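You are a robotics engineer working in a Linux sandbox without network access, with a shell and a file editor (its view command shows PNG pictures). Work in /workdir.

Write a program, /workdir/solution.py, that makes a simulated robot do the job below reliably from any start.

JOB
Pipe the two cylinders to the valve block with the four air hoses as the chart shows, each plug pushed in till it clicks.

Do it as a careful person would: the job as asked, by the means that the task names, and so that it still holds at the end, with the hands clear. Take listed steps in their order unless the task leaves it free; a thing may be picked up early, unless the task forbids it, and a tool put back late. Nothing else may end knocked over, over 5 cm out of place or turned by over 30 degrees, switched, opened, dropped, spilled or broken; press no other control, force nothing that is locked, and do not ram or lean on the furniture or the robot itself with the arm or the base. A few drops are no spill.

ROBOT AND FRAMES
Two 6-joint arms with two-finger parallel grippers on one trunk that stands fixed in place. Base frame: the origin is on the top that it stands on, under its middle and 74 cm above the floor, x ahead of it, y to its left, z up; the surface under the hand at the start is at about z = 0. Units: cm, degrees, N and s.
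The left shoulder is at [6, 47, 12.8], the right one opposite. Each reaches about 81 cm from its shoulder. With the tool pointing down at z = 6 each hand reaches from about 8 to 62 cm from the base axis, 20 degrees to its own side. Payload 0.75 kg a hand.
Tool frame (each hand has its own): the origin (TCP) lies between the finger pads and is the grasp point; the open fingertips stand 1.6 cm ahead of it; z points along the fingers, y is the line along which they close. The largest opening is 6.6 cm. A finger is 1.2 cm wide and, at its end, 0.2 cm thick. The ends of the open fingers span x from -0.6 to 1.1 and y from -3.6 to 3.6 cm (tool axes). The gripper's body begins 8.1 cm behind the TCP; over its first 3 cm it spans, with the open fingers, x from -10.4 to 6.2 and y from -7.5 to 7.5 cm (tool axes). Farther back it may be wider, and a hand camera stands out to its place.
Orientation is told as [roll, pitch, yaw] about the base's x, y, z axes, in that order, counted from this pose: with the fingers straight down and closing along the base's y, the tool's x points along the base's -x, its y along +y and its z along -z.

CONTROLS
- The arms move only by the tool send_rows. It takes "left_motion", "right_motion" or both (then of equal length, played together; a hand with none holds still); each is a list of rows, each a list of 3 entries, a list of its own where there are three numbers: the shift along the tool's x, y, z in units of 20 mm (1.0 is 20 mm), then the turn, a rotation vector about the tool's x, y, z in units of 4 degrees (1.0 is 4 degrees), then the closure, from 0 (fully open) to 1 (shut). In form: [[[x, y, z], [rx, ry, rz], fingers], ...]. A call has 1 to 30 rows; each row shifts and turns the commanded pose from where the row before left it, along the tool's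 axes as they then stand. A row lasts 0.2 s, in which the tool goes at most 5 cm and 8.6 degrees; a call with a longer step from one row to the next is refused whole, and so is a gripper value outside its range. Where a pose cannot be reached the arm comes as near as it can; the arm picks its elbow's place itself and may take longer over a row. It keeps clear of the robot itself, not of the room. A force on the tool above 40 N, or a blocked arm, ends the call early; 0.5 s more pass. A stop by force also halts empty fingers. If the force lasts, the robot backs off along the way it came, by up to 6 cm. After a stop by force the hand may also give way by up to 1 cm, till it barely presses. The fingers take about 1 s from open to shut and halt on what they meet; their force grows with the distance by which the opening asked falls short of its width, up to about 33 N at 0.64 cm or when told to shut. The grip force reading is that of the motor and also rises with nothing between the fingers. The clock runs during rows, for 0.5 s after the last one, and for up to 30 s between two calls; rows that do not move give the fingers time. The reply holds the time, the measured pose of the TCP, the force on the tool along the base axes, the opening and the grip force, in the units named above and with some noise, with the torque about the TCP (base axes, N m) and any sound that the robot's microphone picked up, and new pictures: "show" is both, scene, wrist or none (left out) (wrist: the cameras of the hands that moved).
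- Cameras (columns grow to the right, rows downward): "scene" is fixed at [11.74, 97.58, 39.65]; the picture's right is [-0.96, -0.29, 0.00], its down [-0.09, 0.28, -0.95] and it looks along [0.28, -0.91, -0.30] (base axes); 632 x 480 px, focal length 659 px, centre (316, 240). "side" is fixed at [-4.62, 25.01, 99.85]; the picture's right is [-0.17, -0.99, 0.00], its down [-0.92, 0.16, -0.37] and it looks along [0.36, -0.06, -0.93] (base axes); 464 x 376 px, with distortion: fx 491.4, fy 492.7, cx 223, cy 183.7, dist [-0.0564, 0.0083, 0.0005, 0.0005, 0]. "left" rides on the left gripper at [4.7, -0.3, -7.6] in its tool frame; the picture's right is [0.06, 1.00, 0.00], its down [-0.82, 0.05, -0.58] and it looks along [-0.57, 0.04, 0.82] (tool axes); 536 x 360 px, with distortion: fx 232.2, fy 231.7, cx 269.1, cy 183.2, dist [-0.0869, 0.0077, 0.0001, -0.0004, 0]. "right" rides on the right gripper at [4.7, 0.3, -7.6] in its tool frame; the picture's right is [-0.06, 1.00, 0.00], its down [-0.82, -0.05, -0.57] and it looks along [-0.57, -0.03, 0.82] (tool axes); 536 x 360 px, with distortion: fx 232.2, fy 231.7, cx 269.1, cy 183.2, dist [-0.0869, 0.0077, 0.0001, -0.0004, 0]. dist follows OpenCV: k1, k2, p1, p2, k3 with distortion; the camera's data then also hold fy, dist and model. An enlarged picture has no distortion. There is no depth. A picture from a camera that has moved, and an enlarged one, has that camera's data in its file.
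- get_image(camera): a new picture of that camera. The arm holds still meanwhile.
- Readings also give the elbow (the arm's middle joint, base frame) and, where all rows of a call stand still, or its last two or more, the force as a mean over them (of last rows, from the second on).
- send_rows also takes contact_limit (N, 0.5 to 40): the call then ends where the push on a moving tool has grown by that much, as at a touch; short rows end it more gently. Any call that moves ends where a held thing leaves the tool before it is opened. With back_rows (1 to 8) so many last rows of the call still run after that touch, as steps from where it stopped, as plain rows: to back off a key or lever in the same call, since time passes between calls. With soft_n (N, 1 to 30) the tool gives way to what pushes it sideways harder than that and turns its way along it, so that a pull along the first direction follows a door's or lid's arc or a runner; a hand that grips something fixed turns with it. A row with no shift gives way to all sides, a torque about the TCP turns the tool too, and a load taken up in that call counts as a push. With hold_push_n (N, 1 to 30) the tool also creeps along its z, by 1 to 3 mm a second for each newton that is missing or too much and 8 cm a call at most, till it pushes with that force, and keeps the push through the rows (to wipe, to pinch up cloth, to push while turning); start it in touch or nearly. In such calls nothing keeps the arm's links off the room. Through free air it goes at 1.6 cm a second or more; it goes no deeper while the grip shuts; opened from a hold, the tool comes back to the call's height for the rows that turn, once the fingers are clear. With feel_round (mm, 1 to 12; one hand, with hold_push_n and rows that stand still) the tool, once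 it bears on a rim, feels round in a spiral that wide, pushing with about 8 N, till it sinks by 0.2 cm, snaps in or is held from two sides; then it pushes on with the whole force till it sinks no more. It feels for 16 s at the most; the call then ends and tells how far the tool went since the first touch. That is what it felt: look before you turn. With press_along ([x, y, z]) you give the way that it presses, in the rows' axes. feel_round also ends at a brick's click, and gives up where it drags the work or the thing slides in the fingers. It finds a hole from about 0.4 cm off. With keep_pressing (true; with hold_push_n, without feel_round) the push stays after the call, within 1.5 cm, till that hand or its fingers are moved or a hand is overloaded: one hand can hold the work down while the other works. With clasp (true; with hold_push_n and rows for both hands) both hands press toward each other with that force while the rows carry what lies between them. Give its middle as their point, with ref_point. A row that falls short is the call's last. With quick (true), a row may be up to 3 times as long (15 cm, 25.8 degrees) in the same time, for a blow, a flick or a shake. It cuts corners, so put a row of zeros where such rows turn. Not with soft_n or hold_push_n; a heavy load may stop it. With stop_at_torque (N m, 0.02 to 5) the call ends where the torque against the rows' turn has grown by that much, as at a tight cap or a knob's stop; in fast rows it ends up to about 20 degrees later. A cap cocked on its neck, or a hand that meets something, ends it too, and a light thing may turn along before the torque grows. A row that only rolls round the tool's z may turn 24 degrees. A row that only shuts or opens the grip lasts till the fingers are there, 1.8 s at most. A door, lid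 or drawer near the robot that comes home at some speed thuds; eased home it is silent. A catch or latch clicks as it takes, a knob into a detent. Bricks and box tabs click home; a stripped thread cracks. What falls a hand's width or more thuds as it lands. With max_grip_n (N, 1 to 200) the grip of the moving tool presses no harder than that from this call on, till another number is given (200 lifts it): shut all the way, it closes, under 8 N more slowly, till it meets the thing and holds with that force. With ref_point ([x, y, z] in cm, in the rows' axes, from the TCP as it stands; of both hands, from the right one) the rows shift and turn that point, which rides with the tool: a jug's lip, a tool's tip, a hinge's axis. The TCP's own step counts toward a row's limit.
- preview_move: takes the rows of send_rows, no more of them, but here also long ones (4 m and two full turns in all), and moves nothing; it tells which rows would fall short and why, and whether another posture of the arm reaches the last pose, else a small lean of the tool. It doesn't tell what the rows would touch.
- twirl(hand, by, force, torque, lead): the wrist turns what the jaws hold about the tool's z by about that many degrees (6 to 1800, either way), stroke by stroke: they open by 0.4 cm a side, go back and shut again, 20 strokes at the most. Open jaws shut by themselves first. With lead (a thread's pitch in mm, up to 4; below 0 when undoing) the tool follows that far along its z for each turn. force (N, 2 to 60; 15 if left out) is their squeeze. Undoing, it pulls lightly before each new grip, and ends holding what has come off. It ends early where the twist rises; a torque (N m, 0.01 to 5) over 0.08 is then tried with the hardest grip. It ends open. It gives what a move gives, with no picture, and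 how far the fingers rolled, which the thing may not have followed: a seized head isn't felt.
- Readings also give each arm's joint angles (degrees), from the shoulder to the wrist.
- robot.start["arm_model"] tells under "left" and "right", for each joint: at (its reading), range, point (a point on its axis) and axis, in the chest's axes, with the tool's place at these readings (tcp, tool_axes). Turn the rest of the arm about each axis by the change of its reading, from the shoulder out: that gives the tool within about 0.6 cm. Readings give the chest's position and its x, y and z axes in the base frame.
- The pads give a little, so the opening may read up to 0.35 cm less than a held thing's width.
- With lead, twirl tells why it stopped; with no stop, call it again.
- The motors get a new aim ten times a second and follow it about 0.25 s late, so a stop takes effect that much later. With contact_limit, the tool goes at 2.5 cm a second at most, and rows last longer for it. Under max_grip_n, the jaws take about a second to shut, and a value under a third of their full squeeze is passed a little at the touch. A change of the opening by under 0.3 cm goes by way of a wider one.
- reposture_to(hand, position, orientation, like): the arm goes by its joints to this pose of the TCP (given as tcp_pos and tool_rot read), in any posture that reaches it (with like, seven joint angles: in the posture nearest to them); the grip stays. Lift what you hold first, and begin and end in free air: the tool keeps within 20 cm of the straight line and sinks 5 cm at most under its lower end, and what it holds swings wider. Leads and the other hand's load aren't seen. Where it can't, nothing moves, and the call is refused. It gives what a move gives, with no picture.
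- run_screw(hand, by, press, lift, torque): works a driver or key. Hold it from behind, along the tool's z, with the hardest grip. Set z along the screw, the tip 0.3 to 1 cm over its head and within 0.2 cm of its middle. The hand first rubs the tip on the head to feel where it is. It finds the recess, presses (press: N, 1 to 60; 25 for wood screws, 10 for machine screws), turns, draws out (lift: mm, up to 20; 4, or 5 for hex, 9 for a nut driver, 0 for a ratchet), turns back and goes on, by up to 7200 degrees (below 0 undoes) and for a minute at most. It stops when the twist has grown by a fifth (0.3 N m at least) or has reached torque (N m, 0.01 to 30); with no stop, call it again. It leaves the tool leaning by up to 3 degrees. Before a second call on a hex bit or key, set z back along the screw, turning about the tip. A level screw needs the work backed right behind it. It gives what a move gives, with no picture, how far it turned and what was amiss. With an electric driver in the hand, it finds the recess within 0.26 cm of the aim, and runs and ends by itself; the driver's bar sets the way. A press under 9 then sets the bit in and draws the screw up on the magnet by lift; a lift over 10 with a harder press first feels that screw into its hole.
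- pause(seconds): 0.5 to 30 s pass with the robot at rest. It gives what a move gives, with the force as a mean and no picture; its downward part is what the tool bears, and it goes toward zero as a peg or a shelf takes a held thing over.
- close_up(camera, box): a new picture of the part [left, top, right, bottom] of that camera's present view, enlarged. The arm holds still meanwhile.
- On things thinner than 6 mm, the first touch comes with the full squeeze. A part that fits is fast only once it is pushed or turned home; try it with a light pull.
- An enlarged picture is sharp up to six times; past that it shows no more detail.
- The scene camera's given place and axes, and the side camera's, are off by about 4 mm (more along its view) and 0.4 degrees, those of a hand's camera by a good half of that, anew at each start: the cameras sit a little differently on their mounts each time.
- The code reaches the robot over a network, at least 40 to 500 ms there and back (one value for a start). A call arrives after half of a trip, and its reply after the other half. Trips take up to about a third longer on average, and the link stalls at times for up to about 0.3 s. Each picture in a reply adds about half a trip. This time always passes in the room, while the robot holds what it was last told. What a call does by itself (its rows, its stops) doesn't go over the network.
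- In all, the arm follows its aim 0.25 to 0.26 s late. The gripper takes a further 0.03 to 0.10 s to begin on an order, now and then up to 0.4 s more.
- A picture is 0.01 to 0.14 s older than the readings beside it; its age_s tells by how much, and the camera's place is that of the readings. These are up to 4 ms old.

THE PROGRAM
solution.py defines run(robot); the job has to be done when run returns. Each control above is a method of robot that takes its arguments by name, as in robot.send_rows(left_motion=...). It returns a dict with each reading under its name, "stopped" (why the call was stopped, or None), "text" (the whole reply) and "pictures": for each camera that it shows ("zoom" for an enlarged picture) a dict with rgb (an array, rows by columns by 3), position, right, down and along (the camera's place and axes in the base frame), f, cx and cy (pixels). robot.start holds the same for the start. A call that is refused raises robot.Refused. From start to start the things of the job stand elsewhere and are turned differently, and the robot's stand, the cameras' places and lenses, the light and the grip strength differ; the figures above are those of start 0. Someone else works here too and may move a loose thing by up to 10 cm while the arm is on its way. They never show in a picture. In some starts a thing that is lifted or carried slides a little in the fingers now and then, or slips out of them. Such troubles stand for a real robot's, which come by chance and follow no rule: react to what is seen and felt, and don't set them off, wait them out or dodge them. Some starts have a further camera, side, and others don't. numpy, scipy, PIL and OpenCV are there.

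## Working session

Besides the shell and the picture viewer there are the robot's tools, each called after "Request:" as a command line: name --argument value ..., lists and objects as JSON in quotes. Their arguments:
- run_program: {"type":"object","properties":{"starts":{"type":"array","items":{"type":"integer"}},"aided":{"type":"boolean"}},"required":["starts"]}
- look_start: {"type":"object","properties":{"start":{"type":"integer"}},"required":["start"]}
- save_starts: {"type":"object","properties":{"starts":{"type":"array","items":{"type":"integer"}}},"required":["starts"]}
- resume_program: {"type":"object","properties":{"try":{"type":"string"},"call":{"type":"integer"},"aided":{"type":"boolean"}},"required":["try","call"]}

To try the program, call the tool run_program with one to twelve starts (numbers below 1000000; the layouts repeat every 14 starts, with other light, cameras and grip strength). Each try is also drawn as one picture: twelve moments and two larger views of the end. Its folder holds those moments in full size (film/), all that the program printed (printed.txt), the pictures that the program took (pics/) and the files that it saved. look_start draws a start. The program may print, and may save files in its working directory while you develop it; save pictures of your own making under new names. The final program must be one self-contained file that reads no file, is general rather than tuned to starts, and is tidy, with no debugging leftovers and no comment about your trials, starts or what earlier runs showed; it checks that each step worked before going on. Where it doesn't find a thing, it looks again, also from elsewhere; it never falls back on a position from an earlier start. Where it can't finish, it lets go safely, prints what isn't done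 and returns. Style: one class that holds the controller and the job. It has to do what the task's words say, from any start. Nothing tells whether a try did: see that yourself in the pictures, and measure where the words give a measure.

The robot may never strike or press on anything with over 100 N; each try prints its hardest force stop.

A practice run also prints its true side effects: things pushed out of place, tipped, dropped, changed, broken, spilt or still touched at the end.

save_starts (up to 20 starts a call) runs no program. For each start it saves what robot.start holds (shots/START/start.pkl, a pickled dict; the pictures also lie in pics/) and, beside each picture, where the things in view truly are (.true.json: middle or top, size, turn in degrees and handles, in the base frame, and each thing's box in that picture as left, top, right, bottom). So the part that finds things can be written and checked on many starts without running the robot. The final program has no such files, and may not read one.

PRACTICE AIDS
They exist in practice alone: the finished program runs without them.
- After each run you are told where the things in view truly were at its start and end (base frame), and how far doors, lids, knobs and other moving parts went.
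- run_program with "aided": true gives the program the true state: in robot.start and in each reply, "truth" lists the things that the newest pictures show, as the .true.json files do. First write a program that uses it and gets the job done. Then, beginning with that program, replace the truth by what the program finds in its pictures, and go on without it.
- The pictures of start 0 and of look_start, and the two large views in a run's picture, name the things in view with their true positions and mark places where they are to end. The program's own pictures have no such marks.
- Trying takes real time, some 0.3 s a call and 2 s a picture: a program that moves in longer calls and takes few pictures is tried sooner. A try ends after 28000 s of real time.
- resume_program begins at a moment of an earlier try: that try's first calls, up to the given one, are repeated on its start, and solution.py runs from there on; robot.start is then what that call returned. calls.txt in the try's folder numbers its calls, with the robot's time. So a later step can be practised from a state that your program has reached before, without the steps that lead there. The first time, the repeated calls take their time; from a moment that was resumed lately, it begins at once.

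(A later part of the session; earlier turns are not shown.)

```bash
cd /workdir; cat solution.py; wc -l dev/p*.py; cat dev/p1_geo.py
```

```text
import sys; sys.path.insert(0,'/workdir/dev')
from exp_swing import *
def run(robot): E(robot).go()
  157 dev/p1_geo.py
  321 dev/p2_see.py
  344 dev/p3_arm.py
  708 dev/p4_job.py
   79 dev/plan.py
 1609 total
from itertools import product
from types import SimpleNamespace

import cv2
import numpy as np
from scipy import ndimage
from scipy.optimize import least_squares, linear_sum_assignment
from scipy.spatial.transform import Rotation

UP = np.array([0.0, 0.0, 1.0])
COLOURS = ('black', 'blue', 'red', 'yellow')

# The plate, in its own frame: the origin lies on the table under the middle of the valve row.
PORTS = {'1': (0, 5.4), '2': (0, 1.8), '3': (0, -1.8), '4': (0, -5.4),
         'LID DOWN': (5.6, 16.5), 'LID UP': (-0.8, 16.5),
         'LIFT DOWN': (5.6, -16.5), 'LIFT UP': (-0.8, -16.5)}
PORT_TOP = 4.6
# From right to left, so that the hand, which comes from the left, keeps out of the finished loops.
ORDER = ('LIFT DOWN', '4', '2', 'LIFT UP', '1', 'LID DOWN', 'LID UP', '3')
# The heading from a port along which a hose's free end is laid out.
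TRAILS = {'LIFT DOWN': 52, 'LID UP': 35}
FITTINGS = np.array(
    [[-5.3, 9.7, -23, 23, 0, 0.8], [-2.8, 6.3, -7.6, 7.6, 0, 3.8], [3, 6.2, -6.6, 6.6, 0, 5],
     [2.4, 3.6, -9.8, 9.8, 1.6, 2.8]]
    + [box for y in (-16.5, 16.5) for box in ([-4, 7.6, y - 1.6, y + 1.6, 0, 3.9],
                                              [7.6, 10.2, y - 0.6, y + 0.6, 1.6, 2.8])]
    + [[x - 0.9, x + 0.9, y - 0.9, y + 0.9, 0, PORT_TOP] for x, y in PORTS.values()])

# Turned parts as (place along the axis, radius). A plug's axis runs from its middle to its pin.
BARREL = ((1.235, 0.555), (1.15, 0.632), (-1.16, 0.632), (-1.36, 0.485))
PIN = ((2.21, 0.15), (1.98, 0.27), (1.235, 0.27))
FERRULE = ((-1.36, 0.41), (-2.16, 0.29))
COLLAR = ((0, 0.72), (-0.06, 0.828), (-0.3, 0.828))
MOUTH = ((0, 0.395),)
PLUG_RADIUS, PLUG_HALF, HOSE_RADIUS, HOSE_LENGTH = 0.65, 2.2, 0.3, 42

# The chart: its lower edge ahead of the valve row, its size, and each port's dot as (to the left, up the board).
CHART_EDGE, CHART_HALF_WIDTH, CHART_LENGTH, CHART_LEAN = 25.2, 21.0, 30.5, 31
CHART_DOTS = {'1': (4.55, 16.25), '2': (1.55, 16.25), '3': (-1.55, 16.25), '4': (-4.55, 16.25),
              'LID DOWN': (13.8, 21), 'LID UP': (13.8, 15.5), 'LIFT DOWN': (-13.8, 21), 'LIFT UP': (-13.8, 15.5)}

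# The arms.
SHOULDERS = {'left': np.array([6.0, 47.0, 12.8]), 'right': np.array([6.0, -47.0, 12.8])}
UPPER_ARM, FOREARM, HAND, ELBOW_OFFSET = 30.585, 30.0, 19.97, 11.227
JOINT_LOW = np.array([-175, -104, 2, -175, -105, -175.0])
JOINT_HIGH = np.array([175, 70, 178, 175, 126, 175.0])
JOINT_PLAY = np.array([0.12, 0.5, 0.3, 0, 0, 0])
JOINT_SLIGHT = np.array([0.04, 0.15, 0.07, 0, 0, 0])
JOINT_STIFFNESS = np.array([1.0, 3.5, 3.5, 0.95, 2.8, 1.0])  # N m per degree
FLANGE = np.array([[0, 0, 1.0], [0, 1, 0], [-1, 0, 0]])
FINGERS_DOWN = np.diag([-1.0, 1.0, -1.0])
FULL_OPENING = 6.6
GRIP_ANGLE = 60
GRIP_AHEAD = 1.2
FINGERTIPS = np.array([[0.88, -3.3, 1.6], [0.88, 3.3, 1.6]])
FINGER_SECTIONS = ((1.6, -0.6, 0.9, 0, 0.2), (0.4, -0.8, 1.2, 0, 0.8), (-1, -1.1, 1.5, 0.1, 1.4),
                   (-2.5, -1.4, 1.9, 0.3, 2), (-4, -1.8, 2.3, 0.5, 2.4), (-5.5, -2, 2.6, 0.7, 2.6),
                   (-7, -1.5, 1.5, 0.8, 2.6))
HAND_BOXES = (((-2.2, 2.4), (-7.5, 7.5), (-10.8, -8.1), (3, 9, 2)), ((4, 6.2), (-1.2, 1.2), (-9.6, -7.5), (2, 2, 2)),
              ((-10.4, -4), (-2.3, 2.3), (-12.5, -8.6), (4, 3, 2)), ((-2.7, 2.7), (-3, 3), (-21, -13), (2, 2, 3)))

HELD_ALONG = np.array([np.sin(np.radians(GRIP_ANGLE)), 0, np.cos(np.radians(GRIP_ANGLE))])
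HELD_CENTRE = UP * GRIP_AHEAD + HELD_ALONG * 0.15
TRAVEL_HEIGHT = 21
PULL_ANGLE, TOW_HEIGHT = 10, 2.5

# Poses to look from: the tool's place on the plate, with its yaw, tilt and roll.
PLATE_SPOTS = ((22, 17), (28, 17), (17, 20), (24, 27), (26, 7), (34, 17))
RIGHT_PLATE_POSES = ((0, -13, 27, 10, 5, 15), (3, -10, 24, 10, 0, 35), (-2, -10, 28, 20, 0, 25))
CALIBRATION_POSES = {'left': ((3, 9, 20, 10, -10, 30), (3, -6, 20, 0, 0, 20), (3, 1, 20, 5, -5, -25),
                              (5, 4, 22, -45, -10, -25), (-5, 9, 23, -30, 30, 20), (-12, 10, 29, -40, 30, 25)),
                     'right': ((1, -15, 27, 0, 5, 10), (9, -16, 27, 0, -10, 45), (1, -12, 25, 5, 10, 40),
                               (3, -11, 21, 15, 0, 45), (2, -14, 25, 50, 5, 30))}
CHART_POSES = ((2, 3, 25, 0, 70), (0, 14, 26, -25, 60), (6, 0, 27, 0, 62), (4, 8, 23, -12, 68))
EDGE_POSES = ((10, -5, 24, -35, 12), (15, 24, 27, 0, 0))
CATCH_POSES = ((6, -2, 0, 0), (9, -2, 0, 8), (9, 2, -35, 15), (12, 5, -40, 25), (14, 8, -40, 35))
CHECK_HEADINGS = (-45, -80, -20, -110, 20, -135)
SURVEY_POSES = ((13, 19, 29, 0, 0), (14, 31, 27, 0, 0), (14, 4, 27, 0, 0), (2, 16, 30, 0, -5), (4, -4, 28, 0, -5),
                (20, 28, 26, 20, 10), (-6, 4, 30, 0, -10), (12, -12, 25, -20, 5))


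# Geometry

def unit(v):
    return np.asarray(v, float) / np.linalg.norm(v)


def turn(axis, degrees=1.0):
    return Rotation.from_rotvec(np.asarray(axis, float) * np.radians(degrees)).as_matrix()


def spin(axis, degrees):
    """Rotation about base axis 0, 1 or 2."""
    c, s = np.cos(np.radians(degrees)), np.sin(np.radians(degrees))
    i, j = (axis + 1) % 3, (axis + 2) % 3
    m = np.eye(3)
    m[i, i], m[i, j], m[j, i], m[j, j] = c, -s, s, c
    return m


def turn_between(a, b):
    """Rotation vector in degrees, about the axes of a, that turns a into b."""
    return Rotation.from_matrix(a.T @ b).as_rotvec(degrees=True)


def angle_between(a, b):
    return np.degrees(np.arccos(np.clip(unit(a) @ unit(b), -1, 1)))


def level(degrees):
    return spin(2, degrees)[:, 0]


def heading_of(v):
    return np.degrees(np.arctan2(v[1], v[0]))


def frame_of(along, across):
    across = unit(across - along * (across @ along))
    return np.array([along, across, np.cross(along, across)]).T


def grip_axes(along, across, angle=GRIP_ANGLE):
    """Tool axes that hold a plug pointing along, with the jaws closing across it."""
    return frame_of(along, across) @ spin(1, 90 - angle)


def tool_axes(yaw, tilt, roll=0):
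    """Fingers that lean by tilt from straight down toward the heading yaw."""
    return spin(2, yaw) @ spin(1, -tilt) @ spin(0, roll) @ FINGERS_DOWN


def box_corners(box):
    return lattice(box[0:2], box[2:4], box[4:6], (2, 2, 2))


def poses_between(start, end, step, degrees=6):
    twist = turn_between(start[1], end[1])
    count = int(np.ceil(max(1, np.linalg.norm(end[0] - start[0]) / step, np.linalg.norm(twist) / degrees)))
    return [(start[0] + (end[0] - start[0]) * t, start[1] @ turn(twist, t)) for t in np.arange(1, count + 1) / count]


def lattice(x, y, z, counts):
    spans = [np.linspace(*span, n) for span, n in zip((x, y, z), counts)]
    return np.array(np.meshgrid(*spans)).reshape(3, -1).T


def turned(profile):
    """Points on the surface of a turned part."""
    angles = np.linspace(0, 2 * np.pi, 48, endpoint=False)
    return np.vstack([np.c_[np.full(48, s), r * np.cos(angles), r * np.sin(angles)] for s, r in profile])


def finger_points(opening):
    """The corners of the two fingers, in the tool's frame."""
    return np.array([[[x, side * (opening / 2 + y), z] for z, x0, x1, y0, y1 in FINGER_SECTIONS
                      for x in (x0, x1) for y in (y0, y1)] for side in (-1, 1)])
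```

```bash
cd /workdir; cat dev/p3_arm.py; cat dev/devlog.py
```

```text
from p2_see import *


class Arm:
    """Drives the left arm and does the job. Poses are true ones: the readings corrected by the calibration."""

    def __init__(self, robot, side='left', other=None):
        self.robot, self.side, self.shoulder = robot, side, SHOULDERS[side]
        self.sign = np.sign(self.shoulder[1])
        self.other = other or type(self)(robot, 'right', self)
        self.now = robot.start
        self.closure = 0.0
        self.lag = np.zeros(6)
        self.body = np.vstack([lattice(*box) for box in HAND_BOXES])
        picture = robot.start['pictures'][self.side]
        self.gains = grey_gains(picture['rgb'])
        place, axes = self.reading()
        camera_place, camera_axes = camera_pose(picture)
        self.told_mount = axes.T @ (camera_place - place), axes.T @ camera_axes
        self.sightings = []
        self.fingertips = None
        self.adopt(np.r_[np.zeros(11), 23, 15, 0])
        self.chart = np.array([CHART_EDGE, 0, 0])
        self.wanted, self.seated = {}, {}
        self.held = None
        self.clicks = self.pops = 0

    def note(self, *words):
        pass

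    # Kinematics

    def forward(self, q):
        base = spin(2, -q[0])
        elbow = self.shoulder + (base @ spin(1, q[1] + ELBOW_OFFSET))[:, 2] * UPPER_ARM
        fore = base @ spin(1, q[1] + q[2] - 90)
        axes = fore @ spin(0, -q[3]) @ spin(1, q[4]) @ spin(0, -q[5]) @ FLANGE
        return elbow + fore[:, 0] * FOREARM + axes[:, 2] * HAND, axes

    def inverse(self, place, axes):
        """Joint angles for a pose, with the wrist bent forward."""
        wrist = place - axes[:, 2] * HAND - self.shoulder
        far = np.clip(np.linalg.norm(wrist), 1, UPPER_ARM + FOREARM - 1e-3)
        swing = heading_of(wrist)
        rise = 90 - angle_between(wrist, UP)
        upper = np.degrees(np.arccos((UPPER_ARM ** 2 + far ** 2 - FOREARM ** 2) / (2 * UPPER_ARM * far)))
        lower = np.degrees(np.arccos((FOREARM ** 2 + far ** 2 - UPPER_ARM ** 2) / (2 * FOREARM * far)))
        lift = 90 - rise - upper - ELBOW_OFFSET
        m = (spin(2, swing) @ spin(1, lower - rise)).T @ axes @ FLANGE.T
        return np.array([-swing, lift, lower - rise + 90 - lift, -np.degrees(np.arctan2(m[1, 0], -m[2, 0])),
                         np.degrees(np.arccos(np.clip(m[0, 0], -1, 1))), -np.degrees(np.arctan2(m[0, 1], m[0, 2]))])

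    def carry_wrist(self, q, place, point=np.zeros(3)):
        """The first three joints that bring a point of the tool to place while the wrist's joints stay as in q."""
        def where(angles):
            tcp, axes = self.forward(angles)
            return tcp + axes @ point

        q = q.copy()
        for _ in range(12):
            here = where(q)
            miss = place - here
            if miss @ miss < 1e-5:
                break
            slope = np.array([(where(q + d) - here) * 10 for d in np.eye(6)[:3] / 10]).T
            q[:3] += np.clip(np.linalg.solve(slope.T @ slope + 1e-4 * np.eye(3), slope.T @ miss), -10, 10)
        return q

    # Moving

    def call(self, name, **arguments):
        reply = getattr(self.robot, name)(**arguments)
        if self.side + '_tcp_pos' in reply:
            before = self.other.joints()
            self.now = self.other.now = reply
            self.other.lag = self.other.lag + before - self.other.joints()
        for line in reply['text'].splitlines():
            if line.startswith('heard'):
                self.clicks += 'snap' in line
                self.pops += 'pop' in line
        return reply

    def reading(self):
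        axes = Rotation.from_euler('xyz', self.now[self.side + '_tool_rot'], degrees=True).as_matrix()
        return np.array(self.now[self.side + '_tcp_pos']), axes @ FINGERS_DOWN

    def joints(self):
        return self.inverse(*self.reading()) + self.offsets

    def pose(self):
        return self.forward(self.joints())

    def force(self):
        return np.array(self.now[self.side + '_ft_force'])

    def opening(self):
        return self.now[self.side + '_gripper_width']

    def posture(self, place, axes):
        """The joint angles for a pose, or None where it is not within easy reach."""
        q = self.inverse(place, axes)
        read = q - self.offsets
        wrist = place - axes[:, 2] * HAND - self.shoulder
        easy = ((read > JOINT_LOW + 4).all() and (read < JOINT_HIGH - 3).all() and read[2] > 24 and read[4] > 18
                and np.hypot(*wrist[:2]) > 12)
        return q if easy else None

    def send(self, poses, **options):
        place, axes = self.reading()
        rows = []
        for goal in poses:
            for next_place, next_axes in poses_between((place, axes), goal, 4.8, 24 if options.get('quick') else 8.4):
                rows.append([(axes.T @ (next_place - place) / 2).tolist(),
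                             (turn_between(axes, next_axes) / 4).tolist(), self.closure])
                place, axes = next_place, next_axes
        for first in range(0, len(rows), 30):
            reply = self.call('send_rows', **{self.side + '_motion': rows[first:first + 30]}, **options)
            if reply['stopped']:
                self.lag = np.zeros(6)
                raise RuntimeError(reply['stopped'])
        return reply

    def follow(self, postures, **options):
        """Runs through postures. A joint that turns back is first led across the play of its friction.
        The lag is how far each joint's command lies ahead of the joint."""
        last = self.joints()
        play = before = np.clip(self.lag, -JOINT_PLAY, JOINT_PLAY)
        aims = []
        for q in postures:
            play = np.where(abs(q - last) > 0.03, np.sign(q - last) * JOINT_PLAY, play)
            aims.append(self.forward(q - self.offsets + play - before))
            last = q
        reply = self.send(aims, **options)
        self.lag = self.lag + play - before + last - self.joints() if len(aims) == 1 else play
        return reply

    def lead(self, lag):
        """Sets how far each joint's command lies ahead of the joint."""
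        q = self.joints()
        self.send([self.forward(q - self.offsets + lag - self.lag)])
        self.lag = q + lag - self.joints()

    def relax(self):
        self.lead(np.zeros(6))

    def line(self, place, axes=None, step=3.0, **options):
        start = self.pose()
        poses = poses_between(start, (place, start[1] if axes is None else axes), step)
        return self.follow([self.inverse(*pose) for pose in poses], **options)

    def shift(self, by, **options):
        return self.line(self.pose()[0] + by, **options)

    def grip(self, opening):
        self.closure = 1 - opening / FULL_OPENING
        return self.follow([self.joints()])

    def where(self, point):
        place, axes = self.pose()
        return place + axes @ point

    def nudge(self, point, by):
        """A small move of a point of the tool. The wrist, whose joints stick and slip, is left as it is."""
        q = self.joints()
        change = self.carry_wrist(q, self.where(point) + by, point) - q
        return self.follow([q + change * (abs(change) > JOINT_SLIGHT)])

    def dip(self, point):
        """How a point of the tool moves, and the shoulder turns, for 1 cm that the shoulder alone lowers it."""
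        change = np.eye(6)[1] / 10
        place, axes = self.forward(self.joints() + change)
        way = place + axes @ point - self.where(point)
        return way / -way[2], change / -way[2]

    def creep(self, point, target, height, within=0.06, tries=6):
        """Brings a point of the tool to a height from which the shoulder alone lowers it on to the target."""
        for _ in range(tries):
            way = self.dip(point)[0]
            miss = target - way * height - self.where(point)
            if np.linalg.norm(miss + way * miss[2]) < within and abs(miss[2]) < 0.1 + within:
                break
            self.nudge(point, miss * min(1, 1.5 / np.linalg.norm(miss)))

    def leg(self, start, end, arches):
        """Postures between two others: the wrist's joints turn evenly, the TCP runs straight or in an arch."""
        first, last = self.forward(start)[0], self.forward(end)[0]
        best = None
        for arch in arches:
            postures = [self.carry_wrist(start + (end - start) * t,
                                    first + (last - first) * t + UP * arch * min(1, 4 * t, 4 - 4 * t))
                        for t in np.linspace(0, 1, 21)[1:]]
            free = min(min(self.room(*self.forward(q), 3)) for q in postures[1:-2])
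            if not ((postures - self.offsets > JOINT_LOW) & (postures - self.offsets < JOINT_HIGH)).all():
                free -= 10
            if best is None or free > best[0] + 0.3:
                best = free, postures
            if free > 2:
                break
        if best[0] < 2: self.note('leg', round(best[0], 1), end.round())
        return best[1]

    def travel(self, *goals, arches=(0, 4, 8, 14), step=3.0):
        path = [self.joints()]
        for goal in goals:
            end = self.posture(*goal)
            if end is None:
                raise RuntimeError('a pose on the way is out of reach')
            path += self.leg(path[-1], end, arches)
        postures, last = [], self.forward(path[0])
        for a, b in zip(path, path[1:]):
            for t in np.arange(1, 13) / 12:
                q = a + (b - a) * t
                pose = self.forward(q)
                if np.linalg.norm(pose[0] - last[0]) > step or np.linalg.norm(turn_between(last[1], pose[1])) > 6:
                    postures.append(q)
                    last = pose
        return self.follow(postures + [path[-1]])

    # Room to move

    def on_plate(self, x, y, z=0.0):
        return self.origin + self.plate_axes @ [x, y, z]

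    def over_plate(self, x, y, z, yaw, tilt, roll=0):
        return self.on_plate(x, y, z), self.plate_axes @ tool_axes(yaw, tilt, roll)

    def reachable(self, spots):
        return (self.over_plate(*spot) for spot in spots if self.posture(*self.over_plate(*spot)) is not None)

    def port(self, name):
        return self.on_plate(*PORTS[name], PORT_TOP)

    def board(self):
        """The middle of the chart's lower edge, and its axes: backward, to the left and up the board."""
        return self.on_plate(*self.chart[:2]), self.plate_axes @ spin(2, self.chart[2]) @ spin(1, CHART_LEAN)

    def clearance(self, points):
        """Distance of each point from the fittings, the chart and the robot's own post and base."""
        local = (points - self.origin) @ self.plate_axes
        boxes = np.vstack([FITTINGS] + [[x - 0.7, x + 0.7, y - 0.7, y + 0.7, PORT_TOP, 9]
                                        for x, y in (PORTS[name] for name in self.seated)])
        out = np.maximum(boxes[:, 0::2] - local[:, None], local[:, None] - boxes[:, 1::2])
        fittings = (np.linalg.norm(np.maximum(out, 0), axis=2) + np.minimum(out.max(2), 0)).min(1)
        place, axes = self.board()
        board = (points - place) @ axes
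        chart = np.maximum.reduce([-board[:, 0], abs(board[:, 1]) - CHART_HALF_WIDTH, board[:, 2] - CHART_LENGTH])
        post = np.hypot(points[:, 0], points[:, 1]) - 6
        base = np.hypot(*(points - self.shoulder)[:, :2].T) - np.where(points[:, 2] < 10, 11, 7)
        return np.minimum.reduce([fittings, chart, post, base])

    def room(self, place, axes, opening):
        body = place + self.body @ axes.T
        fingers = place + finger_points(opening).reshape(-1, 3) @ axes.T
        return min(self.clearance(body).min(), body[:, 2].min()), self.clearance(fingers).min()

    # Looking and calibrating

    def look(self, at=None, times=1.0):
        """A view of the hand's camera, enlarged round a place where one is given."""
        if at is None:
            picture = self.call('get_image', camera=self.side)['pictures'][self.side]
        else:
            whole = self.placed(self.view_of(self.robot.start['pictures'][self.side]), self.joints() - self.offsets)
            size = np.array(whole.rgb.shape[1::-1])
            half = size / times / 2
            middle = np.clip(project(whole, at), half, size - half)
            box = [int(edge) for edge in (*(middle - half), *(middle + half))]
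            picture = self.call('close_up', camera=self.side, box=box)['pictures']['zoom']
        return self.view_of(picture)

    def view_of(self, picture):
        place, axes = camera_pose(picture)
        axes = axes @ self.told_mount[1].T
        view = SimpleNamespace(rgb=picture['rgb'] * self.gains, bend=picture.get('dist', (0, 0)),
                               focal=np.array([picture['f'], picture.get('fy', picture['f'])]),
                               middle=np.array([picture['cx'], picture['cy']]))
        return self.placed(view, self.inverse(place - axes @ self.told_mount[0], axes))

    def placed(self, view, read):
        place, axes = self.forward(read + self.offsets)
        return SimpleNamespace(**{**vars(view), 'read': read, 'tool': (place, axes),
                                  'place': place + axes @ self.mount[0], 'axes': axes @ self.mount[1]})

    def in_hand(self, view):
        return SimpleNamespace(**{**vars(view), 'place': self.mount[0], 'axes': self.mount[1]})

    def adopt(self, x):
        """Takes a calibration: five joint offsets, the camera's shift and turn, the plate's place and yaw."""
        self.calibration = x
        self.offsets = np.r_[0, x[:5]]
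        self.mount = self.told_mount[0] + x[5:8], turn(x[8:11]) @ self.told_mount[1]
        self.origin, self.plate_axes = np.r_[x[11:13], 0], spin(2, x[13])

    def calibrate(self):
        """Fits the calibration to all sightings and returns their typical miss in pixels."""
        spread = np.r_[0.7, 0.7, 4, 4, 4, [0.25] * 3, [0.3] * 3, 1e3, 1e3, 1e3]

        def misses(x):
            self.adopt(x)
            parts = [project(self.placed(view, view.read), np.array([self.port(name) for name in names])) - pixels
                     for view, names, pixels in self.sightings]
            if self.fingertips is not None:
                parts.append((project(self.in_hand(self.sightings[0][0]), FINGERTIPS) - self.fingertips) / 2)
            return np.concatenate(parts).ravel()

        fit = least_squares(lambda x: np.r_[misses(x) / 0.4, x / spread], self.calibration, loss='soft_l1', f_scale=2)
        return np.percentile(abs(misses(fit.x)), 75)

    def sight_ports(self, view):
        """Names the rings in a view and calibrates with them."""
        first = not self.sightings
        pixels = find_rings(view)
        seen = on_plane(view, pixels, UP * PORT_TOP)
        pairs = match_pattern(seen, np.array([self.port(name) for name in PORTS]), *((60, 30) if first else (15, 6)), 0.5)
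        if len(pairs) < (6 if first else 5):
            return False
        self.sightings.append((view, [list(PORTS)[k] for k, _ in pairs], pixels[[n for _, n in pairs]]))
        miss = self.calibrate()
        self.note('ports', len(pairs), round(miss, 2), self.calibration)
        return True

    def find_plate(self, poses):
        """Looks for the ports from these poses, then calibrates the arm on them from further ones."""
        self.closure = 0.0
        for pose in poses:
            self.travel(pose)
            view = self.look()
            gains = grey_gains(view.rgb)
            self.gains, view.rgb = self.gains * gains, view.rgb * gains
            if self.sight_ports(view):
                break
        else:
            raise RuntimeError('the plate was not found')
        brightest = view.rgb.max(-1)
        for pose in self.reachable(CALIBRATION_POSES[self.side]):
            self.travel(pose, step=3.5)
            view = self.look()
            self.sight_ports(view)
            brightest = np.maximum(brightest, view.rgb.max(-1))
        self.fingertips = find_fingertips(brightest, project(self.in_hand(view), FINGERTIPS))
        miss = self.calibrate()
        self.note('calibrated', len(self.sightings), round(miss, 2), self.calibration)
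        if len(self.sightings) < 4 or miss > 1.5:
            raise RuntimeError(f'the {self.side} arm could not be calibrated on the ports')
import sys,pickle,inspect,os
from p4_job import *
np.set_printoptions(precision=2,suppress=True,linewidth=170,legacy='1.25')
SKIP={'call','send','follow','line','shift','grip','nudge','travel','look','<lambda>','<genexpr>','<listcomp>'}
def overlay(v,fits,txt):
    im=np.clip((np.maximum(v.rgb,0)/255)**.7*255,0,255).astype(np.uint8).copy()
    for f in fits:
        for h in f.hulls: cv2.polylines(im,[(h*16).astype(np.int32)],True,(0,255,0),1,cv2.LINE_AA,4)
    cv2.putText(im,txt,(3,15),0,.5,(255,0,255),2);return im
class Logged:
    MAXT=8
    log=[];fits=[]
    def note(s,*w,view=None,fits=()):
        print('    >',*w)
        if w[0]=='TROUBLE':
            s.troubles=getattr(s,'troubles',0)+1
            if s.troubles>=s.MAXT: raise KeyboardInterrupt
        if view is not None: s.fits.append((len(s.log),w[0],cv2.imencode('.jpg',overlay(view,fits,f'{len(s.log)} {w[0]}')[...,::-1])[1]))
    def call(s,name,**k):
        st=[];f=sys._getframe(1)
        while f:
            if f.f_code.co_name not in SKIP and '/dev/' in f.f_code.co_filename: st.append(f.f_code.co_name)
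            f=f.f_back
        o=super().call(name,**k);o=dict(o);o['tag']='<'.join(st[:2]);o['call']=name;o['args']=k;o['cal']=s.calibration;o['seated']=dict(s.seated);o['chart']=s.chart;o['side']=s.side;s.log.append(o)
        ex=[l[:70] for l in o['text'].split('\n') if l.startswith(('heard','the left tool went'))]
        if 'left_tcp_pos' in o and name!='get_image':
            p,R=s.pose();print(len(s.log),o['tag'],o['time'],((p-s.origin)@s.plate_axes),'F',o[s.side+'_ft_force'],'w',o[s.side+'_gripper_width'],'R'*(s.side=='right'),(o['stopped'] or '')[:90],ex or '')
        else:
            T=o.get('truth') or [];P=s.where(HELD_CENTRE);tr=[t for t in T if t['name'].endswith('plug') and 'hose' in t['name']]
            ch=[(t['centre'],t['yaw']) for t in T if t['name']=='air line chart' and (abs(t['yaw']+90)>.5 or abs(t['centre'][1]-15)>.3)]
            row=min((18.3,23.3,28.3),key=lambda r:abs(r-s.origin[0]));P=(P-s.origin)@s.plate_axes
            tr=sorted(((t['name'].split()[0],(np.array(t['centre'])-[row,15,0]).round(1),t['tilt']) for t in tr),key=lambda t:np.linalg.norm(t[1]-P))[:1]
            print(len(s.log),'PIC',o['tag'],*tr,ch or '',ex or '')
        return o
    def go(s):
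        s.log.clear();s.fits.clear();out=sys.stdout;sys.stdout=open('trace.txt','w',buffering=1)
        try: s.run()
        except KeyboardInterrupt: print('ABORT')
        finally: sys.stdout=out;print(''.join([l[:150] for l in open('trace.txt') if any(w in l for w in('TROUBLE','DONE','ABORT','Not done'))][-6:]));pickle.dump(s.log,open('log.pkl','wb'));pickle.dump(s.fits,open('fits.pkl','wb'))
class X(Logged,Job): pass
```

```bash
cd /workdir; sed -n 1,360p dev/p4_job.py
```

```text
from p3_arm import *


class Job(Arm):

    # The chart

    def on_chart(self, spots):
        """Points of the board, given as (to the left, up the board)."""
        place, axes = self.board()
        return place + np.insert(spots, 0, 0, axis=-1) @ axes.T

    def chart_trials(self, view, spots, around, reach, count):
        """Trial poses of the chart, and for each the pixels at which the spots of the board would show."""
        trials = around + lattice(*np.c_[np.negative(reach), reach], (count, count, count))
        local = np.insert(spots.reshape(-1, 2), 0, 0, axis=-1) @ spin(1, CHART_LEAN).T
        turns = Rotation.from_rotvec(trials * UP, degrees=True).as_matrix()
        points = (trials * (1 - UP))[:, None] + local @ turns.transpose(0, 2, 1)
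        return trials, project(view, self.origin + points @ self.plate_axes.T)

    def sight_dots(self, view):
        """Finds the chart by its eight dots and returns the colour of each port, or None."""
        inks = np.dstack([cv2.GaussianBlur(tint(view.rgb, colour)[1], (0, 0), view.focal[0] / 130) for colour in COLOURS])
        probes = np.array(list(CHART_DOTS.values()))[:, None] + [[0, 0], [0.9, 0.9], [0.9, -0.9], [-0.9, 0.9], [-0.9, -0.9]]
        best = self.chart
        for reach, count in (((9, 9, 24), 25), ((1, 1, 4), 11)):
            trials, pixels = self.chart_trials(view, probes, best, reach, count)
            seen = sample(inks, pixels).reshape(len(trials), 2, 4, 5, 4)
            dots = seen[..., 0, :] - seen[..., 1:, :].mean(-2)
            winner = dots.max(2).sum((1, 2)).argmax()
            best = trials[winner]
        picks = [linear_sum_assignment(-group) for group in dots[winner]]
        weakest = min(group[pick].min() for group, pick in zip(dots[winner], picks))
        self.note('chart', best, round(weakest, 2))
        if weakest < 0.35:
            return None
        self.chart = best
        return dict(zip(CHART_DOTS, (COLOURS[k] for pick in picks for k in pick[1])))

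    def read_chart(self):
        for pose in self.reachable(CHART_POSES):
            self.travel(pose)
            colours = self.sight_dots(self.look(self.on_chart(np.array([0.0, 17.0])), 1.4))
            if colours:
                return colours
        raise RuntimeError('the chart could not be read')

    def trace_chart(self, views):
        """Measures the chart's pose more closely, on the lower border of the bright board."""
        border = np.array([(y, 0.45, 0, 1) for y in range(-20, 21)]
                          + [(side * CHART_HALF_WIDTH, up, -side, 0) for side in (-1, 1) for up in range(1, 11)])
        for reach, gap in (((2, 2, 4), 0.4), ((0.4, 0.4, 0.8), 0.15)):
            probes = np.array([border[:, :2] + border[:, 2:] * gap, border[:, :2] - border[:, 2:] * gap])
            scores = 0
            for view in views:
                trials, pixels = self.chart_trials(view, probes, self.chart, reach, 17)
                light = np.log(cv2.GaussianBlur(view.rgb.mean(-1), (0, 0), 0.8) + 10)
                shown = in_picture(view, pixels) & (sample(covered(view, self.fingers_in(view), 6), pixels) < 0.5)
                inner, outer = np.split(np.where(shown, sample(light, pixels), np.nan), 2, axis=1)
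                scores = scores + np.nansum(np.clip(inner - outer, -0.4, 0.4), axis=1)
            self.chart = trials[scores.argmax()]
        self.note('traced', self.chart, round(scores.max(), 1))

    def chart_floor(self):
        """The middle of the chart's lower edge, and level axes: backward, to the left and up."""
        place, axes = self.board()
        return place, axes @ spin(1, -CHART_LEAN)

    def caught_hoses(self):
        """Colour and side of each plug that lies behind the line of the chart's lower edge: its hose may run under it."""
        views = []
        for pose in self.reachable(EDGE_POSES):
            self.travel(pose)
            views.append(self.look())
        self.trace_chart(views)
        place, axes = self.chart_floor()
        caught = set()
        for view in views:
            for colour in COLOURS:
                for score, centre, _ in self.loose_plugs(view, colour):
                    behind, aside, _ = (centre - place) @ axes
                    if score > 0.75 and -0.5 < behind < 12 and abs(aside) < CHART_HALF_WIDTH + 12:
                        self.note('edge', colour, round(score, 2), behind, aside)
                        caught.add((colour, np.sign(aside)))
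        return sorted(caught)

    # Freeing a hose that is caught under the board

    def find_catch(self, view, colour, cell=0.08):
        """Where a hose goes in under the board, and places to take it as (cost, spot, way). None if it lies free."""
        place, axes = self.chart_floor()
        back, aside = np.meshgrid(np.arange(-14, -0.05, cell), np.arange(-38, 38, cell))
        floor = place + np.dstack([back, aside, np.full_like(back, HOSE_RADIUS)]) @ axes.T
        pixels = project(view, floor)
        shown = in_picture(view, pixels) & (sample(covered(view, self.fingers_in(view), 3), pixels) < 0.5)
        inks = {ink: ndimage.binary_opening(shown & (sample(tint(view.rgb, ink)[1], pixels) > least))
                for ink, least in zip(COLOURS, (0.95, 0.45, 0.45, 0.45))}
        mask = inks.pop(colour)
        self.dbg = sample(view.rgb, pixels), mask, inks
        touching = mask & (back > -0.45) & (abs(aside) < CHART_HALF_WIDTH - 0.2)
        if not touching.any():
            return None
        hose, others = floor[mask], floor[np.any(list(inks.values()), 0)]

        def around(points, spot, radius):
            return points[np.linalg.norm(points - spot, axis=1) < radius]

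        one_sided, entry = max(((np.linalg.norm(around(hose, end, 2).mean(0) - end), end)
                                for end in floor[touching][[0, -1]]), key=lambda end: end[0])
        self.note('catch', round(one_sided, 2), (entry - place) @ axes)
        if one_sided < 0.6:
            return None
        holds = []
        for point in around(hose, entry, 15.5)[::30]:
            piece = around(hose, point, 1.3)
            spot = piece.mean(0)
            _, spreads, ways = np.linalg.svd(piece - spot, full_matrices=False)
            reach, gap = np.linalg.norm(spot - entry), np.linalg.norm(others - spot, axis=1).min(initial=1.2)
            if len(piece) > 100 and spreads[0] > 3 * spreads[1] and reach > 5:
                holds.append((-gap - 0.1 * reach, spot, ways[0] * np.sign(ways[0] @ (spot - entry))))
        return entry, sorted(holds, key=lambda hold: hold[0])

    def look_for_catch(self, colour):
        """Looks along this arm's half of the board, and again from further out if the hose shows no end there."""
        self.closure = 0.0
        for aside in (8, 16):
            poses = list(self.reachable((self.chart[0] - back, self.sign * (aside + out), 21, self.sign * yaw, tilt)
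                                        for back, out, yaw, tilt in CATCH_POSES))
            self.travel(*poses[:1])
            view = self.look()
            for _ in range(2):
                self.trace_chart([view])
            catch = self.find_catch(view, colour)
            if catch:
                return catch
        return None

    def towing(self, spot, height, heading):
        """A pose that holds the hose over a spot, with its loose end toward heading, or None."""
        turns = [grip_axes(level(heading), np.cross(level(heading), UP), angle) for angle in range(GRIP_ANGLE, 121, 10)]
        poses = [(np.r_[spot[:2], height] - axes[:, 2] * GRIP_AHEAD, axes) for axes in turns]
        poses = [pose for pose in poses if self.posture(*pose) is not None]
        return max(poses, key=lambda pose: min(self.room(*pose, 1)[0], 1.5), default=None)

    def tow(self, *steps):
        self.travel(*filter(None, (self.towing(*step) for step in steps)), arches=(0,))

    def take_hose(self, entry, holds, outward):
        """Takes the hose and carries it round its entry till it lies back on itself. Returns where it was taken."""
        for _, spot, way in holds:
            reach = np.linalg.norm(spot - entry)
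            swing = (heading_of(spot - entry) - outward + 180) % 360 - 180
            steps = [(entry + level(outward + swing * share) * reach * 0.8, reach * 0.3, outward + swing * share)
                     for share in (0.75, 0.4) if abs(swing) > 50]
            steps.append((entry + self.chart_floor()[1] @ [-4.5, self.sign * reach * 0.75, 0], TOW_HEIGHT, outward))
            grasp = self.plan_grasp(spot + UP * 0.3, way, 1.0)
            if grasp is None or abs(grasp.skew) > 12 or not all(self.towing(*step) for step in steps):
                continue
            self.note('hold', (spot - self.origin) @ self.plate_axes, way, grasp.cost)
            self.closure = 1 - 1.3 / FULL_OPENING
            self.travel((grasp.place + UP * 7, grasp.axes))
            self.line(grasp.place + UP * 2.2, grasp.axes, step=1.0)
            self.set_down(UP * GRIP_AHEAD, spot + UP * 0.15)
            self.grip(0)
            self.relax()
            self.shift(UP * 1.5)
            if not 0.07 < self.opening() < 1:
                break
            self.tow(*steps)
            return spot
        raise RuntimeError('the hose could not be taken')

    def pinch_poses(self):
        """Poses above this arm's side edge of the board, beside it and round it."""
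        backward, _, upward = self.board()[1].T
        axes = spin(2, self.sign * 7) @ frame_of(-upward, backward * self.sign)
        around = self.on_chart(np.array([self.sign * (CHART_HALF_WIDTH - 3.5), 10.5]))
        beside = around - axes[:, 2] * 9.5
        return (beside + [-4, 0, 9], axes), (beside, axes), (around, axes)

    def hold_chart(self, poses):
        """Pinches the board's edge, and leans down and outward on it."""
        self.closure = 0.0
        self.travel(poses[0])
        for pose in poses[1:]:
            self.line(*pose, step=1.5)
        self.grip(0)
        if self.opening() < 0.12:
            raise RuntimeError('the chart could not be held')
        self.lead(self.lag + [-3.5 * self.sign, 3, 0, 0, 0, 0])

    def leave_chart(self, poses):
        """Sets the chart back where it was taken and lets go of it."""
        self.relax()
        self.line(*poses[2], step=1.0)
        self.grip(FULL_OPENING)
        self.line(*poses[1], step=1.5)
        self.travel(poses[0])
        self.rest()

    def haul(self, heading, far):
        """Pulls the held hose until it gives, rocking it where it sticks. Tells whether it came free."""
        way, start = level(heading), self.where(UP * GRIP_AHEAD)
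        strained = slack = stuck = 0
        for _ in range(60):
            pull, gone = -self.force() @ way, (self.where(UP * GRIP_AHEAD) - start) @ way
            strained, slack, stuck = max(strained, pull), (slack + 1) * (pull < 8), (stuck + 1) * (pull > 19)
            self.note('haul', round(gone, 1), round(pull, 1), self.opening(), self.other.opening())
            step = way * (gone + np.clip((23 - pull) / 4, -0.5, 2)) + np.cross(way, UP) * -self.sign * 2.5 * (stuck > 1)
            pose = self.towing(start + step, TOW_HEIGHT, heading)
            if pose is None or self.opening() < 0.04 or slack > 2 and (strained > 10 or gone > far):
                break
            self.line(*pose, step=1.0)
            self.shot()
        self.relax()
        return slack > 0 and self.opening() > 0.04

    def draw_out(self, entry, holds):
        """A caught hose sticks fast along its length, but slides sideways when it is pulled back on itself.
        So this hand draws it off the board's corner while the other holds the chart, then lays it down in front."""
        place, axes = self.chart_floor()
        ahead, out = heading_of(axes[:, 0]), axes[:, 1] * self.sign
        corner = place + out * CHART_HALF_WIDTH
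        outward, inward = ahead + self.sign * (90 + PULL_ANGLE), ahead - self.sign * 95
        spot = self.take_hose(entry, holds, outward)
        reach, left = np.linalg.norm(spot - entry), np.linalg.norm(corner - entry)
        self.shot()
        self.other.chart = self.chart
        poses = self.other.pinch_poses()
        try:
            self.other.hold_chart(poses)
            self.shot()
            free = self.haul(outward, reach * 0.3 + left + 8)
            if free:
                clear = corner - axes[:, 0] * 14 + out * 10
                self.tow((clear + out * 4, 25, ahead + 180 - self.sign * 55), (clear, 38, ahead + 180 - self.sign * 15))
                self.shot()
        finally:
            self.other.leave_chart(poses)
        if free:
            lays = [(corner - out * far - axes[:, 0] * 6, 1.2, inward) for far in (32, 26, 20, 14)]
            self.tow((clear - out * 16, 22, inward - self.sign * 35), *[lay for lay in lays if self.towing(*lay)][:1])
        else:
            self.tow((corner + out * 4 - axes[:, 0] * 8, 1.2, outward))

    def free_hose(self, colour):
        if not self.sightings:
            self.other.rest()
            self.find_plate(self.reachable(RIGHT_PLATE_POSES))
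        for _ in range(4):
            catch = self.look_for_catch(colour)
            if catch is None:
                return
            try:
                self.draw_out(*catch)
            except RuntimeError as trouble:
                self.note('TROUBLE', trouble)
                self.relax()
            self.grip(2)
            self.shift(UP * 8)

    def rest(self):
        self.travel((np.array([25, 40 * self.sign, 25]), FINGERS_DOWN))

    def shot(self):
        pass

    # Taking a plug

    def fingers_in(self, view):
        return view.tool[0] + finger_points(self.opening()) @ view.tool[1].T

    def loose_plugs(self, view, colour):
        corners = self.on_chart(lattice((-CHART_HALF_WIDTH, CHART_HALF_WIDTH), (0.6, CHART_LENGTH), (0, 0), (9, 9, 1))[:, :2])
        ports = [self.port(name) + box_corners([-0.9, 0.9, -0.9, 0.9, -0.5, 2.8 * (name in self.seated)]) for name in PORTS]
        hidden = np.maximum(covered(view, [corners, *ports]), covered(view, self.fingers_in(view), 3))
        fittings = covered(view, [self.origin + box_corners(box) @ self.plate_axes.T for box in FITTINGS])
        self.dbg = hidden
        return find_lying_plugs(view, colour, hidden, fittings)

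    def plan_grasp(self, centre, along, least_opening=2.0):
        """The easiest way to take a lying plug, or None. The jaws may stand skew; they turn the plug as they shut."""
        best = None
        for skew in (0, 12, -12, 22, -22, 32, -32, 42, -42):
            opening = least_opening + abs(skew) * 0.04
            aim = spin(2, skew) @ along
            for angle in (GRIP_ANGLE, 65, 55):
                for lean in (0, 8, -8, 16, -16):
                    cost = abs(angle - GRIP_ANGLE) * 0.15 + lean ** 2 * 0.012 + abs(skew) * 0.1
                    axes = turn(aim, lean) @ grip_axes(aim, np.cross(aim, UP), angle)
                    place = centre - along * 0.15 - axes[:, 2] * GRIP_AHEAD
                    if best and cost > best.cost or any(self.posture(place + UP * z, axes) is None for z in (0, 7)):
                        continue
                    body, fingers = self.room(place, axes, opening)
                    cost += 3 * max(0, 1.4 - body) + 3 * max(0, 0.6 - fingers)
                    if body > 0.5 and fingers > -0.1 and (best is None or cost < best.cost):
                        best = SimpleNamespace(cost=cost, place=place, axes=axes, opening=opening, skew=skew, angle=angle)
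        return best

    def rise(self):
        place, axes = self.pose()
        for height in (TRAVEL_HEIGHT, 17, 14, 11):
            goal = np.r_[place[:2], height]
            if place[2] < height - 1 and self.posture(goal, axes) is not None:
                return [(goal, axes)]
        return []

    def measure_lying(self, colour, centre, along, doubt):
        """Measures a plug from close by, and how much of other hoses lies beside its barrel, ahead of it and behind."""
        view = self.look(centre, 3)
        hulls = [cv2.convexHull(project(view, finger[:12]).astype(np.float32)) for finger in self.fingers_in(view)]
        fit = fit_lying_plug(view, colour, centre, along, doubt, hulls)
        if fit.support < 0.18:
            self.note('lying', None, view=view, fits=[fit])
            return None
        fit.along = unit(fit.along * (1 - UP))
        axes = frame_of(fit.along, np.cross(UP, fit.along))
        free = 1 - covered(view, [*self.fingers_in(view), fit.centre + turned(BARREL) @ axes.T], 3)
        inks = {other: tint(view.rgb, other)[1] * free for other in COLOURS[1:]}

        def clutter(lengthwise, across, colours):
            spots = fit.centre + lattice(lengthwise, across, (-0.35, -0.35), (9, 25, 1)) @ axes.T
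            seen = np.max([sample(inks[other], project(view, spots.reshape(25, 9, 3))) for other in colours], 0)
            return (seen > 0.5).mean() * np.ptp(across)

        others = [other for other in inks if other != colour]
        fit.beside = clutter((-0.9, 0.9), (-1.4, 1.4), others)
        fit.ahead, fit.behind = clutter((2.3, 3.3), (-0.7, 0.7), others), clutter((-3.3, -2.3), (-0.7, 0.7), others)
        self.note('lying', fit.centre, fit.along, round(fit.support, 2), 'clutter', np.array([fit.beside, fit.ahead, fit.behind]), view=view, fits=[fit])
        return fit

    def part_hoses(self, plug, ahead):
        """Sets the nearly shut fingers down at one end of a plug and opens them, to sweep other hoses aside."""
        grasp = self.plan_grasp(plug.centre + plug.along * (3.2 if ahead else -2.9), plug.along, 3.6)
        if grasp is None or grasp.skew:
            return
        between = UP * GRIP_AHEAD
        aim = grasp.place + grasp.axes @ between
        self.closure = 1 - 0.7 / FULL_OPENING
        self.line(grasp.place + UP * 2.2, grasp.axes, step=1.0)
        self.set_down(between, aim)
        self.grip(4.4)
        self.shift(UP * 4)

    def set_down(self, point, aim):
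        self.creep(point, aim + UP * 1.0, 0.4, within=0.15, tries=2)
        for height in (0.6, 0, -0.05):
            self.nudge(point, aim + UP * height - self.where(point))
        self.note('down', self.where(point) - aim)

    def close_in(self, colour, centre, along):
        """Brings the open hand over a plug and measures it from there. It may have been moved meanwhile."""
        ends = [True, False]
        for _ in range(6):
            grasp = self.plan_grasp(centre, along)
            if grasp is None:
                return None
            self.closure = 0.0
            self.travel(*self.rise() * int(np.linalg.norm(self.pose()[0] - centre) > 12), (grasp.place + UP * 7, grasp.axes))
            seen = [(score - 0.03 * np.linalg.norm(at - centre), at, way)
```

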